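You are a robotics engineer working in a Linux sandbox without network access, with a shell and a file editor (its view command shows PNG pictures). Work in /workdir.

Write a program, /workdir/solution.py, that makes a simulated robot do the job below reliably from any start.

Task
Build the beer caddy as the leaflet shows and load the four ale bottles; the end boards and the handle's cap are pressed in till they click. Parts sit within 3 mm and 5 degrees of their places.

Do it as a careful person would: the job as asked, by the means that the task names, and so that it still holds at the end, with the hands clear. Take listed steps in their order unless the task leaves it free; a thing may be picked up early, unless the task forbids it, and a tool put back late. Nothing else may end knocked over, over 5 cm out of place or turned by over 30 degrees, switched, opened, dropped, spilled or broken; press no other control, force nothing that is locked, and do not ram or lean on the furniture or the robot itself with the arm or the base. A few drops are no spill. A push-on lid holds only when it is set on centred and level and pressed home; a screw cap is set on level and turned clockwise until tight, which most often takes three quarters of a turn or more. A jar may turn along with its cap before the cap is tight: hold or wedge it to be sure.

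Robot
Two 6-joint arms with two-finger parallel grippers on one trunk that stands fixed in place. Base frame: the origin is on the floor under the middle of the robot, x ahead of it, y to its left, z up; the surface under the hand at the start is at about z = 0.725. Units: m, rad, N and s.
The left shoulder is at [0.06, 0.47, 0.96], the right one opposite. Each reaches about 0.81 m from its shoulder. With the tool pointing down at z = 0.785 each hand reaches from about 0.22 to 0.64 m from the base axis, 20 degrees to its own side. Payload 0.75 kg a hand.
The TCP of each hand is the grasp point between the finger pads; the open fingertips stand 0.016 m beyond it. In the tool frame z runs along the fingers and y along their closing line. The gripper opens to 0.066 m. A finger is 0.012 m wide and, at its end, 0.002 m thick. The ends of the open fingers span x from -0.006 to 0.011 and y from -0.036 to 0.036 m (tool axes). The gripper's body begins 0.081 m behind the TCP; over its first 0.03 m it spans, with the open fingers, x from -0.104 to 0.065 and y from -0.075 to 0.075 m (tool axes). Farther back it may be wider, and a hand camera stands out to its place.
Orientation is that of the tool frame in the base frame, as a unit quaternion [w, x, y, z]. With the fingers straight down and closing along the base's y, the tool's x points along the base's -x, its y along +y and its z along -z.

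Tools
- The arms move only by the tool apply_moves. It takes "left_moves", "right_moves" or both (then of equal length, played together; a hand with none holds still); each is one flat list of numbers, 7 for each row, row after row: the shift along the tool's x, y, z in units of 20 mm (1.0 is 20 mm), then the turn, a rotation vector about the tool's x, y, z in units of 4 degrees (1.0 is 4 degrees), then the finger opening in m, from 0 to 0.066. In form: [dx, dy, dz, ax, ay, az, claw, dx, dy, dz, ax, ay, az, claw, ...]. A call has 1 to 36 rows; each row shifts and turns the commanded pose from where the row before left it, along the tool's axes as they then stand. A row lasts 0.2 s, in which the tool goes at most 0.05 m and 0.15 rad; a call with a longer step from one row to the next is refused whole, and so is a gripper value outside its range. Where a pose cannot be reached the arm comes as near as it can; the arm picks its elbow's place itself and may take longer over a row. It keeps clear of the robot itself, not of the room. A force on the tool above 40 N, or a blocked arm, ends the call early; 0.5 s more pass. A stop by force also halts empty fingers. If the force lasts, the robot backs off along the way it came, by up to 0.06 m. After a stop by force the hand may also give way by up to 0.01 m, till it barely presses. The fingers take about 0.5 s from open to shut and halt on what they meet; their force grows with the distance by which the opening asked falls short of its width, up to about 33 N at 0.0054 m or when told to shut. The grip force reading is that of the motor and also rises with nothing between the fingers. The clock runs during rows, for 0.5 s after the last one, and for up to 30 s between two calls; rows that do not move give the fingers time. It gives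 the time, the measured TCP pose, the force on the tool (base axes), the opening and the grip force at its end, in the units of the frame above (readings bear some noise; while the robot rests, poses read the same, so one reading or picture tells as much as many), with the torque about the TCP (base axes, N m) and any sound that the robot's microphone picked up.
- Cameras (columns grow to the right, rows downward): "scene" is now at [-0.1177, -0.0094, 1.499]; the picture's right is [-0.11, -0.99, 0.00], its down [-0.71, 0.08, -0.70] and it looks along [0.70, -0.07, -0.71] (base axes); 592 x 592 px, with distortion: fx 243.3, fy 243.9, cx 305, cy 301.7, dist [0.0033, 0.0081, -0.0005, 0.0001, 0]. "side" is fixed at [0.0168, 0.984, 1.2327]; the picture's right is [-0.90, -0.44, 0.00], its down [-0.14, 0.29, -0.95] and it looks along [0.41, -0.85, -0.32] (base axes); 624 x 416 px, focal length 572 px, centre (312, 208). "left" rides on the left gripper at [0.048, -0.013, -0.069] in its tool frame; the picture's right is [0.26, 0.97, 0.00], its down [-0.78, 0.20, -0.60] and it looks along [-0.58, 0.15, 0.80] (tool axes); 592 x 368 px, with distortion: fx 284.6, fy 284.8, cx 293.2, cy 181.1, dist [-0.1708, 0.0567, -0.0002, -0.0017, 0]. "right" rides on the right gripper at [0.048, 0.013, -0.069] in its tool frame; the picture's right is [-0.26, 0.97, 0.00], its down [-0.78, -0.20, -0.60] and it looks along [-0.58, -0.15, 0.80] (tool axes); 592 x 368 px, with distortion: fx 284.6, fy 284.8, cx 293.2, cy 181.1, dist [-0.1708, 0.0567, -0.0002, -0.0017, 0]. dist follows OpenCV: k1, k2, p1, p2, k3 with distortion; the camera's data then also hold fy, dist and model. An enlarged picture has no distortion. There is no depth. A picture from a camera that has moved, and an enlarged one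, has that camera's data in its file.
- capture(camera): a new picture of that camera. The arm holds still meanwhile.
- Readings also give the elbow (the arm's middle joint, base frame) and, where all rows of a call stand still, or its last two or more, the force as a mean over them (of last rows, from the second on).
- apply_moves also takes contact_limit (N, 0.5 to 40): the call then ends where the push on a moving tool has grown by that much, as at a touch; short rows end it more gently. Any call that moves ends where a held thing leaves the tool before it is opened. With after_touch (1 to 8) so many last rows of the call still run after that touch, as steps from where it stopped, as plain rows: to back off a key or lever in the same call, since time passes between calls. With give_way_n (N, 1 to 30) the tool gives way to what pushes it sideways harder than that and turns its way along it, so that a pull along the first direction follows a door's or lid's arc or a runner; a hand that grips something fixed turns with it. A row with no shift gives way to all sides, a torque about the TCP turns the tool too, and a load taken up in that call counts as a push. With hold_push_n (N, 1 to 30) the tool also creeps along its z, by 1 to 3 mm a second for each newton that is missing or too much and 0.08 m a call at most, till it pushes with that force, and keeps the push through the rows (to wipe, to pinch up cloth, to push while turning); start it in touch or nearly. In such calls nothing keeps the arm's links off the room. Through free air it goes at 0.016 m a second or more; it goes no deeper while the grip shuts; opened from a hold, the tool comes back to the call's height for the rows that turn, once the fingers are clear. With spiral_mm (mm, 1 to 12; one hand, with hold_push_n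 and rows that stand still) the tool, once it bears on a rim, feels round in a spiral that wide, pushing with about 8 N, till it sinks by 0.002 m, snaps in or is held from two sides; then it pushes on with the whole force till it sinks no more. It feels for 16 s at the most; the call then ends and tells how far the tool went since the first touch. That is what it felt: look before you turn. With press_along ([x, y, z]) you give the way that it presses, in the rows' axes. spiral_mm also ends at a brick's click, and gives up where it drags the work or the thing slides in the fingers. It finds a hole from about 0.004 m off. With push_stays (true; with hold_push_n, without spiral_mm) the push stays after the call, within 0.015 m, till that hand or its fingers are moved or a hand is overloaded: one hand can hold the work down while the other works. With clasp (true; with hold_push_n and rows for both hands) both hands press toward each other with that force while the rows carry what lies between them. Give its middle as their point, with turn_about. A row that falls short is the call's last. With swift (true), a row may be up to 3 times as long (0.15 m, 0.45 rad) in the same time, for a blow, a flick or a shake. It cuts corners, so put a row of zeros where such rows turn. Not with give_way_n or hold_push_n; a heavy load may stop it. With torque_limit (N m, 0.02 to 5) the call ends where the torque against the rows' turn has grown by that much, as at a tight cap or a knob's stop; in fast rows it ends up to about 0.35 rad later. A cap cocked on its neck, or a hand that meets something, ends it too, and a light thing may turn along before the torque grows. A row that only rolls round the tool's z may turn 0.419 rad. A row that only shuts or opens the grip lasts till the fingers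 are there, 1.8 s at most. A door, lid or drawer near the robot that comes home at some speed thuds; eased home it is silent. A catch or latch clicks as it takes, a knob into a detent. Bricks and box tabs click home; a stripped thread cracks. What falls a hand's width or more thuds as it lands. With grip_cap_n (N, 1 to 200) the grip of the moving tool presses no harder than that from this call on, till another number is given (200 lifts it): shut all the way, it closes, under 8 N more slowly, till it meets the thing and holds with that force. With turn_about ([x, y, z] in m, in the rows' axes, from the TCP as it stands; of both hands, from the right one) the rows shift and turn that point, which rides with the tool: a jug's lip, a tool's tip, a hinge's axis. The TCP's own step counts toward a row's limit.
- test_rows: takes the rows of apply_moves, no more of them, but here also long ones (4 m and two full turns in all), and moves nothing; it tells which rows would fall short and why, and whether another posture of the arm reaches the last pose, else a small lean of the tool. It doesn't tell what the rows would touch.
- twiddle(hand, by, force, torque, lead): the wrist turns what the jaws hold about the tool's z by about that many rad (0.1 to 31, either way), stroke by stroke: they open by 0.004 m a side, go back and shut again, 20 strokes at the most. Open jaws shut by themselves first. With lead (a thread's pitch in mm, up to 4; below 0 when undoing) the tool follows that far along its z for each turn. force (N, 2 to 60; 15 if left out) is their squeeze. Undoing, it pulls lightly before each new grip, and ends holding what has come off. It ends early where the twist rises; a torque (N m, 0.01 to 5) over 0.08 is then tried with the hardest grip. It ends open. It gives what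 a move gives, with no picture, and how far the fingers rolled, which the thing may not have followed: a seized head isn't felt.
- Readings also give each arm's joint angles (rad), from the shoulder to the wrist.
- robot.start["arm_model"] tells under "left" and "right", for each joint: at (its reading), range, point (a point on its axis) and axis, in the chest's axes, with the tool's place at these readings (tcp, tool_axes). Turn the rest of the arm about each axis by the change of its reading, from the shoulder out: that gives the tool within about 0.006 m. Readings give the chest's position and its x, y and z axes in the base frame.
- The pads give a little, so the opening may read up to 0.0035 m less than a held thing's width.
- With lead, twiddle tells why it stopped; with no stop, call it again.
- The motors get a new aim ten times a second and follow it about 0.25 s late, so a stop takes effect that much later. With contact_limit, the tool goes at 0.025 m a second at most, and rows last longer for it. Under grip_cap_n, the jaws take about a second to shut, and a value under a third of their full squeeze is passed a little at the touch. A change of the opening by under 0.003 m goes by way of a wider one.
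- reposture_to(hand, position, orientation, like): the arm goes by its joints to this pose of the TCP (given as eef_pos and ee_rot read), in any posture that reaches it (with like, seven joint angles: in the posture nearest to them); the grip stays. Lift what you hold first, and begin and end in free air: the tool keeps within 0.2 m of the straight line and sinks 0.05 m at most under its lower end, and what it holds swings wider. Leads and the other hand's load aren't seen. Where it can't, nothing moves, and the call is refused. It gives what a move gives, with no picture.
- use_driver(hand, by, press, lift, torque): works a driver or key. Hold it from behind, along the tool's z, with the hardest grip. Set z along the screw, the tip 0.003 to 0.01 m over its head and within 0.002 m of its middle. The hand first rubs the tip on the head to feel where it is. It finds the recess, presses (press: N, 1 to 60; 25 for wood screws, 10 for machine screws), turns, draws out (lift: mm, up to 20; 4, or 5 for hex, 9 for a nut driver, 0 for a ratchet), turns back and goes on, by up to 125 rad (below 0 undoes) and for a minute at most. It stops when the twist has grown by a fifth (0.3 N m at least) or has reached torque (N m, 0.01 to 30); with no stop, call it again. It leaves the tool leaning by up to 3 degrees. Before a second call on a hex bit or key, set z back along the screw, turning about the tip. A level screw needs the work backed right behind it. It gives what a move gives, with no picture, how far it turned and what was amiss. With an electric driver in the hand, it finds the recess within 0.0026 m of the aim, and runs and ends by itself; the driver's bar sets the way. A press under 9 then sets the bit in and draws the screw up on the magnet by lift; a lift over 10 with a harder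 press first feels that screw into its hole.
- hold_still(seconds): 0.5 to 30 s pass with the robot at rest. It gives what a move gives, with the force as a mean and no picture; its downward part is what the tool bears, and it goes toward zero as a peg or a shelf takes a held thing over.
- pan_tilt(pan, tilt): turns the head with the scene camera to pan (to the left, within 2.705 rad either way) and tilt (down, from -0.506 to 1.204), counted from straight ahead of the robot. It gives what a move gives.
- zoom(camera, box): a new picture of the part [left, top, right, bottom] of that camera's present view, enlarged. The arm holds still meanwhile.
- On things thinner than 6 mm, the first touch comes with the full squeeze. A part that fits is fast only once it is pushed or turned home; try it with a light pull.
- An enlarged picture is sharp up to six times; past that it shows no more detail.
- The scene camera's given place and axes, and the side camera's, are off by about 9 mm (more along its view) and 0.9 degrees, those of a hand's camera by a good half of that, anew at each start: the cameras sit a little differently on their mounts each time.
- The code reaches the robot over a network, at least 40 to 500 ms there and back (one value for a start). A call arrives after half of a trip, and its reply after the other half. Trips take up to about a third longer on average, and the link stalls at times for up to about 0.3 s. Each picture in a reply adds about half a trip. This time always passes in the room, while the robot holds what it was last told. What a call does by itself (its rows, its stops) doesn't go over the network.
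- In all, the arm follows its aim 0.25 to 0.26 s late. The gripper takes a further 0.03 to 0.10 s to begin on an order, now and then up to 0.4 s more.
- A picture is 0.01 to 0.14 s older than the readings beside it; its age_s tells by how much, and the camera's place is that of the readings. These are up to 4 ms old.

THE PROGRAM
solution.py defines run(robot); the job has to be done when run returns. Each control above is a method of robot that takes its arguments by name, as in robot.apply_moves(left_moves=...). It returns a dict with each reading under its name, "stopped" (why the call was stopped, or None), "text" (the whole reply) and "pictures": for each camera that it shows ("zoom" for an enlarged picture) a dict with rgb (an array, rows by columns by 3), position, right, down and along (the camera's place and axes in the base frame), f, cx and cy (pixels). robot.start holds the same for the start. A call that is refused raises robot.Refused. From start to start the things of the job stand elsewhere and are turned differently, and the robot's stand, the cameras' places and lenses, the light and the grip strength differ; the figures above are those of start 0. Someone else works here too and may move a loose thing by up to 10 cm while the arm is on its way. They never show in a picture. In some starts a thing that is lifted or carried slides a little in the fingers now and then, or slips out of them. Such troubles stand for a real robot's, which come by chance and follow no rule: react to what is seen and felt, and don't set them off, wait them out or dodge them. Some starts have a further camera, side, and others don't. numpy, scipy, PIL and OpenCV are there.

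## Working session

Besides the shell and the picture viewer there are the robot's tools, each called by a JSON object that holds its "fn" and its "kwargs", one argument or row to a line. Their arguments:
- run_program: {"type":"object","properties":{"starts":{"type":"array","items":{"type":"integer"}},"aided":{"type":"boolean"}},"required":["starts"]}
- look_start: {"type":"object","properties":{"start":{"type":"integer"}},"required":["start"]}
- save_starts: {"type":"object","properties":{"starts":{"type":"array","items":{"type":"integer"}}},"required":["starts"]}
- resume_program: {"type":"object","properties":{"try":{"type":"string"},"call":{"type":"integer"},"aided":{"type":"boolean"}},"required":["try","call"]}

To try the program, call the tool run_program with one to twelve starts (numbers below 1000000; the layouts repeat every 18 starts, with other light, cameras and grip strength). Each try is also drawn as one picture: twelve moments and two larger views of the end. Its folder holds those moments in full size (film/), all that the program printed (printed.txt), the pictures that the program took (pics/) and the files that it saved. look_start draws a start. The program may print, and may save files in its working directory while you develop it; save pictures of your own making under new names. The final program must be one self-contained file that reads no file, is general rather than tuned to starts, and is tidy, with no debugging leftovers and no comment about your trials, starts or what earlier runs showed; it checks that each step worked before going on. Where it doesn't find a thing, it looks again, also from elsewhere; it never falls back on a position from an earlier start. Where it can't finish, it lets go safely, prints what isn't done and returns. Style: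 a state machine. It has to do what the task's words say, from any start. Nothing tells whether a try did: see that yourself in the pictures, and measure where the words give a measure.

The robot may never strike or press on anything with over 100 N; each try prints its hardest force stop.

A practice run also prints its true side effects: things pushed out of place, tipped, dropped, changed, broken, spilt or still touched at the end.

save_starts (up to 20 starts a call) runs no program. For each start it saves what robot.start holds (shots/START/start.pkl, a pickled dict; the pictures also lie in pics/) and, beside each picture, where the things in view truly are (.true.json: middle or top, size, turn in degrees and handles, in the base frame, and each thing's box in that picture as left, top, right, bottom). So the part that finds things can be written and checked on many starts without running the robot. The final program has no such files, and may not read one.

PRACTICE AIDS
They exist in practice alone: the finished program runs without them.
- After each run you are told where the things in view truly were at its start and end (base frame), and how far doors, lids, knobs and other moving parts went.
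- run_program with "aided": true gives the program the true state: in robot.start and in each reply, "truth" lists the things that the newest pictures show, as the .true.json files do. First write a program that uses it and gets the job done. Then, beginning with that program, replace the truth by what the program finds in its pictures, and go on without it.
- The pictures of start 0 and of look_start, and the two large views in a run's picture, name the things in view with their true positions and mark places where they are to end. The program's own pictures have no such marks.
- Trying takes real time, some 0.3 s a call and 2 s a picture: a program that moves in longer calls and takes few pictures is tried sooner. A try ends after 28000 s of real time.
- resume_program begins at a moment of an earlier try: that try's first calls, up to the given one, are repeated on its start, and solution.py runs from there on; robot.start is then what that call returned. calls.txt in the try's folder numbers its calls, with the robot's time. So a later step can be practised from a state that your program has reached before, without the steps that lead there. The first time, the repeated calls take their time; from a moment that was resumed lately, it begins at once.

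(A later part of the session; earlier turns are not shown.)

```bash
cd /workdir && ls -la . src dev tools runs && cat src/a_math.py
```

```text
.:
total 44
drwxr-xr-x  9 agent agent 4096 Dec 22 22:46 .
drwxr-xr-x 22 root  root  4096 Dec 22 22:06 ..
drwxr-xr-x  3 agent agent 4096 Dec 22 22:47 dev
drwxr-xr-x  2 agent agent 4096 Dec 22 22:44 pics
drwxr-xr-x 12 agent agent 4096 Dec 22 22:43 runs
drwxr-xr-x 20 agent agent 4096 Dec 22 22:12 shots
-rw-r--r--  1 agent agent  907 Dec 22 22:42 solution.py
drwxr-xr-x  2 agent agent 4096 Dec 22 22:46 src
drwxr-xr-x  3 agent agent 4096 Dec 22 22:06 start0
drwxr-xr-x  2 agent agent 4096 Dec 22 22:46 tools

dev:
total 466772
drwxr-xr-x 3 agent agent      4096 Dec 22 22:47 .
drwxr-xr-x 9 agent agent      4096 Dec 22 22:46 ..
drwxr-xr-x 2 agent agent      4096 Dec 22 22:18 __pycache__
-rw-r--r-- 1 agent agent      1010 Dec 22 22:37 an.py
-rw-r--r-- 1 agent agent      2880 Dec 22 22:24 ba.py
-rw-r--r-- 1 agent agent      3898 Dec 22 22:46 ba2.py
-rw-r--r-- 1 agent agent     20249 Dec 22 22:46 caddy.py
-rw-r--r-- 1 agent agent       722 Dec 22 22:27 cm.py
-rw-r--r-- 1 agent agent      1272 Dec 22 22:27 cm2.py
-rw-r--r-- 1 agent agent 190770487 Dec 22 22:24 fit1.pkl
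-rw-r--r-- 1 agent agent      1795 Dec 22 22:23 fit1.py
-rw-r--r-- 1 agent agent 190861725 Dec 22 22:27 fit2.pkl
-rw-r--r-- 1 agent agent  96241532 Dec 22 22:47 fit3.pkl
-rw-r--r-- 1 agent agent       524 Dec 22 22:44 g1.py
-rw-r--r-- 1 agent agent      1111 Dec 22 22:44 g2.py
-rw-r--r-- 1 agent agent      1748 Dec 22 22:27 kfit.py
-rw-r--r-- 1 agent agent      4002 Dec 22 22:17 kin0.py
-rw-r--r-- 1 agent agent      1248 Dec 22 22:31 lay.py
-rw-r--r-- 1 agent agent      2317 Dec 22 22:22 rect.py
-rw-r--r-- 1 agent agent     11722 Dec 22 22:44 vis0.py

runs:
total 48
drwxr-xr-x 12 agent agent 4096 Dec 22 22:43 .
drwxr-xr-x  9 agent agent 4096 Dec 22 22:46 ..
drwxr-xr-x  3 agent agent 4096 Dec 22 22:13 002_start8
drwxr-xr-x  4 agent agent 4096 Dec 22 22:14 003_start7
drwxr-xr-x  4 agent agent 4096 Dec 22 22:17 004_start7
drwxr-xr-x  4 agent agent 4096 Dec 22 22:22 005_start13
drwxr-xr-x  4 agent agent 4096 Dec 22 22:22 005_start14
drwxr-xr-x  4 agent agent 4096 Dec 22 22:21 005_start7
drwxr-xr-x  4 agent agent 4096 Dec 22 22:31 006_start7
drwxr-xr-x  4 agent agent 4096 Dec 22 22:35 007_start7
drwxr-xr-x  4 agent agent 4096 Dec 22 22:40 008_start7
drwxr-xr-x  4 agent agent 4096 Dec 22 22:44 009_start7

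src:
total 36
drwxr-xr-x 2 agent agent  4096 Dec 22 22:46 .
drwxr-xr-x 9 agent agent  4096 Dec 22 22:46 ..
-rw-r--r-- 1 agent agent  2486 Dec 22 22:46 a_math.py
-rw-r--r-- 1 agent agent 12323 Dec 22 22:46 b_shapes.py
-rw-r--r-- 1 agent agent  5440 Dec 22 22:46 c_picture.py

tools:
total 16
drwxr-xr-x 2 agent agent 4096 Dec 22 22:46 .
drwxr-xr-x 9 agent agent 4096 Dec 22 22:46 ..
-rw-r--r-- 1 agent agent  125 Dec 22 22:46 build.py
-rw-r--r-- 1 agent agent  541 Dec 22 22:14 mont.py
"""Builds the beer caddy as the leaflet shows and loads the four ale bottles.

The arms' readings are too coarse for the fits of this kit, so the program keeps one Kalman filter
over the errors of the arms, the places of the cameras and the poses of all parts, and feeds it by
fitting the parts' edges to pictures. A state machine on top follows the leaflet's steps.
"""
import itertools

import cv2
import numpy as np
from scipy.spatial import ConvexHull

MM = 0.001
DEG = np.pi / 180
X, Y, Z = np.eye(3)
BENCH_Z = 0.725
OPEN = 0.066


# ---------------------------------------------------------------- geometry

def unit(v):
    v = np.asarray(v, float)
    return v / np.maximum(np.linalg.norm(v, axis=-1, keepdims=True), 1e-12)


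def norm(v):
    return float(np.linalg.norm(v))


def skew(v):
    return np.array([[0, -v[2], v[1]], [v[2], 0, -v[0]], [-v[1], v[0], 0]])


def rot(vector):
    return cv2.Rodrigues(np.array(vector, float))[0]


def rotvec(R):
    sine = np.array([R[2, 1] - R[1, 2], R[0, 2] - R[2, 0], R[1, 0] - R[0, 1]]) / 2
    if norm(sine) < 1e-3 and np.trace(R) > 0:
        return sine
    return cv2.Rodrigues(np.ascontiguousarray(R))[0].ravel()


def pose(R=None, at=(0, 0, 0)):
    T = np.eye(4)
    T[:3, 3] = at
    if R is not None:
        T[:3, :3] = R
    return T


def shift(by):
    return pose(None, by)


def turn(vector, about=(0, 0, 0)):
    R = rot(vector)
    return pose(R, about - R @ about)


def inv(T):
    return pose(T[:3, :3].T, -T[:3, :3].T @ T[:3, 3])


def apply(T, points):
    return np.asarray(points) @ T[:3, :3].T + T[:3, 3]


def nudge(twist):
    return pose(rot(twist[3:]), twist[:3])


def adjoint(T):
    A = np.zeros((6, 6))
    A[:3, :3] = A[3:, 3:] = T[:3, :3]
    A[:3, 3:] = skew(T[:3, 3]) @ T[:3, :3]
    return A


def blend(A, B, share):
    R = A[:3, :3] @ rot(share * rotvec(A[:3, :3].T @ B[:3, :3]))
    return pose(R, A[:3, 3] + share * (B[:3, 3] - A[:3, 3]))


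def angle_between(A, B):
    return norm(rotvec(A[:3, :3].T @ B[:3, :3]))


def swing(a, b):
    """The shortest rotation that takes direction a to direction b."""
    axis = skew(a) @ b
    return rot(unit(axis) * np.arctan2(norm(axis), np.dot(a, b)))


def wrap(angle):
    return (angle + np.pi) % (2 * np.pi) - np.pi


def frame(axes, at):
    u, _, vt = np.linalg.svd(np.array(axes, float).T)
    return pose(u @ vt, at)


def lens_pose(picture):
    return frame([picture["right"], picture["down"], picture["along"]], picture["position"])
```

```bash
cd /workdir && cat src/b_shapes.py src/c_picture.py tools/build.py
```

```text
# ---------------------------------------------------------------- shapes of the kit (drawn in mm)

class Shape:
    """Edges to match in pictures, convex hulls that hide and block, and balls that fill it."""

    def __init__(self, bevel=0.0, pitch=3.0):
        self.bevel, self.pitch = bevel, pitch
        self.edges, self.limbs = np.zeros((0, 14)), np.zeros((0, 5))
        self.hulls, self.corners, self.balls = [], np.zeros((0, 3)), np.zeros((0, 4))
        self.features = 0

    def _stations(self, length):
        self.features += 2
        count = max(1, int(length / self.pitch + 0.4321))
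        return (np.arange(count) + 0.5) / count

    def _edge(self, points, tangent, face, flank, bevel):
        columns = [np.broadcast_to(v, points.shape) for v in (points * MM, tangent, face, flank)]
        rest = np.tile([bevel * MM, self.features], (len(points), 1))
        self.edges = np.vstack([self.edges, np.hstack(columns + [rest])])

    def line(self, a, b, face, flank=None):
        """A straight edge between two faces, or a mark on one."""
        a, b = np.array(a, float), np.array(b, float)
        points = a + np.outer(self._stations(norm(b - a)), b - a)
        if flank is None:
            self._edge(points, unit(b - a), face, face, 0)
        else:
            self._edge(points, unit(b - a), face, flank, self.bevel)

    def ring(self, centre, radius, face, rim=False, bevel=0.0):
        """A circle on a face; a rim is seen from the side too, a band (no face) only from there."""
        axis = face if np.any(face) else Z
        a = 2 * np.pi * self._stations(2 * np.pi * radius)
        out = np.outer(np.cos(a), X) + np.outer(np.sin(a), np.cross(axis, X))
        self._edge(centre + radius * out, np.cross(axis, out), face, out if rim else face, bevel)

    def outline(self, polygon, u, v, half, origin=(0, 0, 0)):
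        """All edges of a plate whose outline runs counter-clockwise in the plane (u, v)."""
        w = np.cross(u, v)
        corners = origin + np.array(polygon) @ [u, v]
        following = np.roll(corners, -1, axis=0)
        flanks = np.cross(unit(following - corners), w)
        for i, (a, b) in enumerate(zip(corners, following)):
            for face in (w, -w):
                self.line(a + half * face, b + half * face, face, flanks[i])
            if np.cross(flanks[i - 1], flanks[i]) @ w > 0.6:
                self.line(a - half * w, a + half * w, flanks[i - 1], flanks[i])

    def limb(self, z0, r0, z1, r1):
        """The silhouette of a cone about z."""
        t = self._stations(np.hypot(z1 - z0, r1 - r0))
        rest = np.tile([*unit([z1 - z0, r0 - r1]), self.features], (len(t), 1))
        rows = np.c_[(z0 + t * (z1 - z0)) * MM, (r0 + t * (r1 - r0)) * MM, rest]
        self.limbs = np.vstack([self.limbs, rows])

    def solid(self, corners):
        corners = np.array(corners, float) * MM
        self.corners = np.vstack([self.corners, corners])
        self.hulls.append(np.unique(ConvexHull(corners).equations.round(6), axis=0))

    def slab(self, polygon, u, v, half, origin=(0, 0, 0)):
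        middle = origin + np.array(polygon) @ [u, v]
        self.solid(np.vstack([middle + half * np.cross(u, v), middle - half * np.cross(u, v)]))

    def box(self, xs, ys, zs):
        self.solid(list(itertools.product(xs, ys, zs)))

    def drum(self, *profile):
        angles = np.arange(12) * np.pi / 6
        self.solid([(r * np.cos(a), r * np.sin(a), z) for z, r in profile for a in angles])

    def beads(self, a, b, radius, end_radius=None):
        a, b = np.r_[a, radius], np.r_[b, end_radius or radius]
        count = int(norm((b - a)[:3]) / max(min(a[3], b[3]), 9)) + 2
        self.balls = np.vstack([self.balls, np.linspace(a, b, count) * MM])

    def samples(self, eye):
        """Points, tangents and feature numbers of the edges as seen from eye, and which face it."""
        point, tangent, face, flank, bevel, feature = np.split(self.edges, [3, 6, 9, 12, 13], 1)
        view = unit(eye - point)
        lit = np.c_[(view * face).sum(1), (view * flank).sum(1)]
        ridge, grazing = unit(face + flank), unit(np.cross(tangent, view))
        grazing *= np.sign((grazing * ridge).sum(1, keepdims=True))
        bulge = np.where(lit.min(1, keepdims=True) > 0, ridge, grazing)
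        parts = [(point + bevel * (bulge - face - flank), tangent, feature[:, 0], lit.max(1) > 0.02)]
        z, r, out, up, feature = self.limbs.T
        cosine = (out * r - up * (eye[2] - z)) / (out * np.hypot(eye[0], eye[1]) + 1e-12)
        for side in (0, 1):
            a = np.arctan2(eye[1], eye[0]) + (2 * side - 1) * np.arccos(np.clip(cosine, -1, 1))
            radial = np.c_[np.cos(a), np.sin(a)]
            parts.append((np.c_[r[:, None] * radial, z], np.c_[-up[:, None] * radial, out],
                          feature + side, np.abs(cosine) < 0.95))
        return [np.concatenate(column) for column in zip(*parts)]


def mirrored(half):
    return half + [(-a, b) for a, b in reversed(half)]


DIM = dict(base_bevel=.3, base_foot=.5, bw=95, bl=100,
           board_bevel=.8, ten=40, tenh=13.5, bow=95, sh=92, nin=74.2, nout=83.4, nz=72, kx=29, kz=170, tz=186, tr=22.5, hz=186, hr=8.6, bt=6,
           slat_bevel=.5, sl=100, sin=75.4, sout=88.6, snz=20, sh2=40, st=4,
           rack_bevel=1, rx=125, ry=100, rh=8, rack_foot=.5,
           rr=8, rl=179.5, tipr=5, tipl=193, hdr=15, hdl=14, hdb=3, cr=15, ch=19, cb=5, cfoot=.5,
           capr=13.2, capz=206, bor=30, s0=27.5, s1=16.5, n0=13.5, n1=11.8, lab0=20, lab1=100,
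           fx=4.5, fin=0, fout=2, fz=16.5, fsx=.33, fso=.42, fsi=.09)


def base_shape(d):
    shape = Shape(d.base_bevel)
    shape.outline(mirrored([(d.bw, -d.bl), (d.bw, d.bl)]), X, Y, 11 - d.base_foot / 2, (11 + d.base_foot / 2) * Z)
    for side in (1, -1):
        slot = [(a, 82 * side + b, 22) for a, b in mirrored([(40.3, -6.3), (40.3, 6.3)])]
        for i in range(4):
            shape.line(slot[i - 1], slot[i], Z)
        for row in (41, -41):
            shape.ring((row, 35 * side, 22), 31, Z)
        shape.beads((-86, 91 * side, 11), (86, 91 * side, 11), 11)
        shape.beads((86 * side, -91, 11), (86 * side, 91, 11), 11)
    shape.box((-95, 95), (-100, 100), (0, 22))
    return shape


def board_shape(d):
    shape = Shape(d.board_bevel)
    crown = [(d.kx, d.kz)] + [(d.tr * np.cos(a), d.tz + d.tr * np.sin(a))
                              for a in np.arange(15, 90, 10) * DEG]
    shape.outline(mirrored([(d.ten, 0), (d.ten, d.tenh), (d.bow, d.tenh), (d.bow, d.sh), (d.nout, d.sh), (d.nout, d.nz),
                            (d.nin, d.nz), (d.nin, d.sh)] + crown), X, Z, d.bt)
    for side in (1, -1):
        shape.ring((0, d.bt * side, d.hz), d.hr, side * Y)
        shape.box((83.4 * side, 95 * side), (-6, 6), (60, 92))
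        shape.beads((0, 0, 6), (36 * side, 0, 6), 6)
        shape.beads((45 * side, 0, 19), (91 * side, 0, 19), 6)
        shape.beads((90 * side, 0, 28), (90 * side, 0, 88), 6)
        shape.beads((70 * side, 0, 90), (7 * side, 0, 202), 6)
    shape.beads((0, 0, 20), (0, 0, 190), 6)
    shape.box((-40, 40), (-6, 6), (0, 20))
    shape.box((-95, 95), (-6, 6), (13.5, 72))
    shape.slab(mirrored([(74.2, 60), (74.2, 92), (29, 170)]), X, Z, 6)
    shape.slab(mirrored([(29, 160)] + crown[::2]), X, Z, 6)
    return shape


def slat_shape(d):
    shape = Shape(d.slat_bevel)
    shape.outline(mirrored([(d.sin, 0), (d.sin, d.snz), (d.sout, d.snz), (d.sout, 0), (d.sl, 0), (d.sl, d.sh2)]),
                  Y, Z, d.st)
    shape.box((-4, 4), (-100, 100), (20, 40))
    for ys in ((-100, -88.6), (-75.4, 75.4), (88.6, 100)):
        shape.box((-4, 4), ys, (0, 30))
    for z in (4, 36):
        shape.beads((0, -97, z), (0, 97, z), 4)
    return shape


def rack_shape(d):
    shape = Shape(d.rack_bevel)
    shape.outline(mirrored([(d.rx, -d.ry), (d.rx, d.ry)]), X, Y, (d.rh - d.rack_foot) / 2, (d.rh + d.rack_foot) / 2 * Z)
    shape.box((-125, 125), (-100, 100), (0, 8))
    for x, half, top in ((-40, 11, 23), (5, 11, 23), (52, 13, 40), (102, 13, 40)):
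        shape.box((x - half, x + half), (-36, 36), (0, top))
    for y in (-50, 50):
        shape.box((-110, -80), (y - 6, y + 6), (0, 27))
    return shape


def handle_shape(d):
    shape = Shape(pitch=2.0)
    shape.limb(1, d.rr, 177, d.rr)
    shape.limb(181, d.tipr, 191, d.tipr)
    shape.limb(-11, d.hdr, -1, d.hdr)
    shape.ring(0 * Z, d.hdr, Z, True, 0.5)
    shape.ring(0 * Z, d.rr, 0 * Z, True)
    shape.ring(d.rl * Z, d.rr, Z, True, 1.5)
    shape.ring(d.tipl * Z, d.tipr, Z, True, 1.5)
    shape.ring(-d.hdl * Z, d.hdr, -Z, True, d.hdb)
    shape.drum((-14, 11), (-10, 15), (0, 15))
    shape.drum((-5, 8), (178, 8))
    shape.drum((170, 5), (192, 5))
    shape.beads(-7 * Z, -7 * Z, 16)
    shape.beads(5 * Z, 186 * Z, 8)
    return shape


def cap_shape(d):
    shape = Shape(pitch=1.5)
    shape.limb(1, d.cr, 13, d.cr)
    shape.ring(d.cfoot * Z, d.cr, -Z, True, 0.5)
    shape.ring(d.ch * Z, d.cr, Z, True, d.cb)
    shape.drum((0, 14.7), (13, 14.7), (17.5, 10))
    for side in (1, -1):
        shape.beads((-5, 5 * side, 9), (5, 5 * side, 9), 9)
    return shape


def bottle_shape(d):
    shape = Shape(pitch=2.5)
    shape.limb(22, d.bor, 108, d.bor)
    shape.limb(122, d.s0, 148, d.s1)
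    shape.limb(160, d.n0, 190, d.n1)
    shape.ring(d.capz * Z, d.capr, Z, True, 1.0)
    shape.ring(d.lab1 * Z, d.bor, 0 * Z, True)
    shape.drum((0, 30), (114, 30), (153, 14))
    shape.drum((150, 13), (198, 11.5))
    shape.drum((198, 14.5), (205.5, 12.5))
    shape.beads(30 * Z, 110 * Z, 30)
    shape.beads(130 * Z, 155 * Z, 22, 14)
    shape.beads(170 * Z, 196 * Z, 14)
    for side in (1, -1):
        shape.beads((-20, 10 * side, 8), (20, 10 * side, 8), 8)
        shape.beads((-9, 21 * side, 8), (9, 21 * side, 8), 8)
    return shape


def finger_shape(opening, d=None):
    """Both fingers in the tool's frame, and balls round the whole gripper up to the wrist."""
    d = d or type("D", (), DIM)
    shape = Shape(pitch=1.0)
    for side in (1, -1):
        def at(x, y, z):
            return np.array([x, side * (opening / 2 / MM + y), z])
        shape.line(at(d.fx, d.fout, d.fz), at(d.fx + 25 * d.fsx, d.fout + 25 * d.fso, d.fz - 25), X)
        shape.line(at(-d.fx, d.fin, d.fz), at(-d.fx - 25 * d.fsx, d.fin + 25 * d.fsi, d.fz - 25), X)
        shape.line(at(-d.fx, d.fin, d.fz), at(d.fx, d.fin, d.fz), X)
        shape.solid([at(x * s, y, z) for s in (1, -1) for x, y, z in (
            (5.5, -1, 17.5), (5.5, 3, 17.5), (19, 19, -20), (28, 3, -42), (28, 27, -42),
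            (22, 5, -70), (22, 28, -70))])
        for s in (1, -1):
            shape.beads(at(3 * s, 2, 13), at(9 * s, 6, -8), 3.5, 6)
            shape.beads(at(11 * s, 9, -17), at(16 * s, 15, -42), 8, 12)
        shape.beads(at(-10, 16, -60), at(10, 16, -60), 13)
    return shape


def gripper_shape():
    shape = Shape()
    shape.box((-22, 22), (-78, 78), (-98, -69))
    shape.box((-118, -30), (-23, 23), (-135, -93))
    shape.box((-38, 34), (-34, 34), (-230, -88))
    for side in (1, -1):
        shape.beads((9 * side, -66, -83), (9 * side, 66, -83), 15)
        shape.beads((24 * side, -20, -90), (24 * side, 20, -90), 14)
        shape.beads((-102, 9 * side, -110), (-60, 9 * side, -124), 19)
        shape.beads((53, 13 * side, -78), (53, 13 * side, -78), 14)
    shape.beads((-10, 0, -118), (0, 0, -205), 34, 38)
    return shape


def kit_shapes(dims):
    d = type("D", (), dims)
    return dict(base=base_shape(d), board=board_shape(d), slat=slat_shape(d), rack=rack_shape(d),
                handle=handle_shape(d), cap=cap_shape(d), bottle=bottle_shape(d))


SHAPES = kit_shapes(DIM)
GRIPPER = gripper_shape()


def hidden(hulls, eye, points):
    """Which points lie behind one of the hulls, as seen from eye."""
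    planes = np.vstack(hulls)
    starts = np.cumsum([0] + [len(hull) for hull in hulls[:-1]])
    slope = planes[:, :3] @ (points - eye).T
    slope[np.abs(slope) < 1e-12] = 1e-12
    cut = -(planes[:, :3] @ eye + planes[:, 3] + 0.6 * MM)[:, None] / slope
    enter = np.maximum.reduceat(np.where(slope < 0, cut, 0), starts)
    leave = np.minimum.reduceat(np.where(slope > 0, cut, 1), starts)
    return ((enter < leave) & (enter < 1) & (leave > 0)).any(0)


def placed(hulls, T):
    back = inv(T)
    return [hull @ back for hull in hulls]


# ---------------------------------------------------------------- pictures

class Picture:
    """An undistorted picture and its edges."""

    BINS = 12

    def __init__(self, data, camera=None):
        self.camera, self.rgb, self.f = camera, np.ascontiguousarray(data["rgb"], np.uint8), data["f"]
        self.centre = np.array([data["cx"], data["cy"]]) - 0.5
        self.size = np.array(self.rgb.shape[1::-1])
        self.log = np.log(cv2.GaussianBlur(self.rgb.astype(np.float32), (0, 0), 0.8) + 25)
        self._distances = None

    def project(self, points):
        return self.f * points[..., :2] / np.maximum(points[..., 2:], 1e-3) + self.centre

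    def shows(self, points):
        pixels = self.project(points)
        return (points[..., 2] > 0.02) & ((pixels > 4) & (pixels < self.size - 5)).all(-1)

    def ray(self, pixel):
        return np.r_[(pixel - self.centre) / self.f, 1]

    def edge_distance(self, pixels, normals):
        """How far each pixel lies from the nearest edge that runs the same way."""
        if self._distances is None:
            smooth = cv2.GaussianBlur(self.log, (0, 0), 0.7)
            gx, gy = (cv2.Sobel(smooth, cv2.CV_32F, *way) * 1250 for way in ((1, 0), (0, 1)))
            edges = cv2.Canny(gx.astype(np.int16), gy.astype(np.int16), 170, 350, L2gradient=True)
            twice = np.arctan2(2 * (gx * gy).sum(2), (gx * gx - gy * gy).sum(2))
            self._distances = np.array([cv2.distanceTransform(np.uint8(
                (edges == 0) | (np.cos(twice - 2 * np.pi * k / self.BINS) < 0.83)), cv2.DIST_L2, 3)
                for k in range(self.BINS)])
        way = np.rint(np.arctan2(normals[..., 1], normals[..., 0]) * self.BINS / np.pi).astype(int)
        cell = np.clip(np.rint(pixels).astype(int), 0, self.size - 1)
        return self._distances[way % self.BINS, cell[..., 1], cell[..., 0]]

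    def match(self, pixels, normals, spread):
        """For each pixel the offset along its normal to the likeliest edge, and that edge's weight."""
        steps = np.arange(-int(3 * spread) - 4, int(3 * spread) + 5)
        across = pixels[:, None] + steps[:, None] * normals[:, None]
        along = normals[:, None, ::-1] * [-1, 1]
        profile = sum(cv2.remap(self.log, np.float32(across + k * along), None, cv2.INTER_LINEAR,
                                borderMode=cv2.BORDER_REPLICATE) for k in range(-2, 3)) / 5
        slope = np.sqrt(((profile[:, 2:] - profile[:, :-2]) ** 2).mean(2)) / 2
        before, here, after = slope[:, :-2], slope[:, 1:-1], slope[:, 2:]
        peak = (here > before) & (here >= after) & (here > 0.008)
        offset = steps[2:-2] + peak * (before - after) / np.minimum(before - 2 * here + after, -1e-9) / 2
        merit = peak * np.minimum(here, 0.08) * np.exp(-0.5 * (offset / spread) ** 2)
        best = np.arange(len(pixels)), merit.argmax(1)
        return offset[best], peak[best] * np.clip((here[best] - 0.008) / 0.022, 0, 1)


class Outline:
    """The visible edge samples of some parts in a picture, and how they move with each part."""

    def __init__(self, picture, shapes, poses, hulls):
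        columns = []
        for index, (shape, T) in enumerate(zip(shapes, poses)):
            points, tangents, features, facing = shape.samples(inv(T)[:3, 3])
            keep = facing & picture.shows(apply(T, points))
            if keep.any():
                keep[keep] = ~hidden(hulls, np.zeros(3), apply(T, points[keep]))
            columns.append((points[keep], tangents[keep], features[keep] + 1000 * index,
                            np.full(keep.sum(), index), np.flatnonzero(keep)))
        self.points, self.tangents, features, self.owner, self.rows = map(np.concatenate, zip(*columns))
        self.feature = np.unique(features, return_inverse=True)[1]
        self.picture = picture
        self.move(poses)

    def __len__(self):
        return len(self.points)

    def move(self, poses):
        T = np.array(poses)[self.owner]
        R = T[:, :3, :3]
        seen = np.einsum("nij,nj->ni", R, self.points) + T[:, :3, 3]
        self.scale = self.picture.f / np.maximum(seen[:, 2], 0.01)
        self.pixels = self.picture.project(seen)
        slide = (R[:, :2] - (seen[:, :2] / seen[:, 2:])[..., None] * R[:, 2:]) * self.scale[:, None, None]
        along = np.einsum("nij,nj->ni", slide, self.tangents)
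        self.length = np.minimum(np.linalg.norm(along, axis=1) / self.scale * 1.5, 1)
        self.normals = unit(along)[:, ::-1] * [-1, 1]
        flow = np.zeros((len(self), 2, len(poses), 6))
        flow[np.arange(len(self)), :, self.owner] = np.concatenate(
            [slide, np.cross(self.points[:, None], slide)], 2)
        self.flow = flow.reshape(len(self), 2, 6 * len(poses))
        self.slope = np.einsum("ni,nij->nj", self.normals, self.flow)

    def information(self, weights, offsets):
        """Normal equations of the offsets; all samples of one edge share a small bias."""
        weights = weights * self.length / 0.5 ** 2
        rows = np.c_[self.slope, offsets]
        bias = np.hypot(0.1 * MM * self.scale, 0.15)
        shared = np.zeros((self.feature.max() + 1, rows.shape[1]))
        np.add.at(shared, self.feature, rows * (weights * bias)[:, None])
        shared /= np.sqrt(1 + np.bincount(self.feature, weights * bias ** 2))[:, None]
        normal = rows.T @ (rows * weights[:, None]) - shared.T @ shared
        return normal[:-1, :-1], normal[:-1, -1]


import glob
open('/workdir/dev/caddy.py','w').write(''.join(open(f).read() for f in sorted(glob.glob('/workdir/src/*.py'))))
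```

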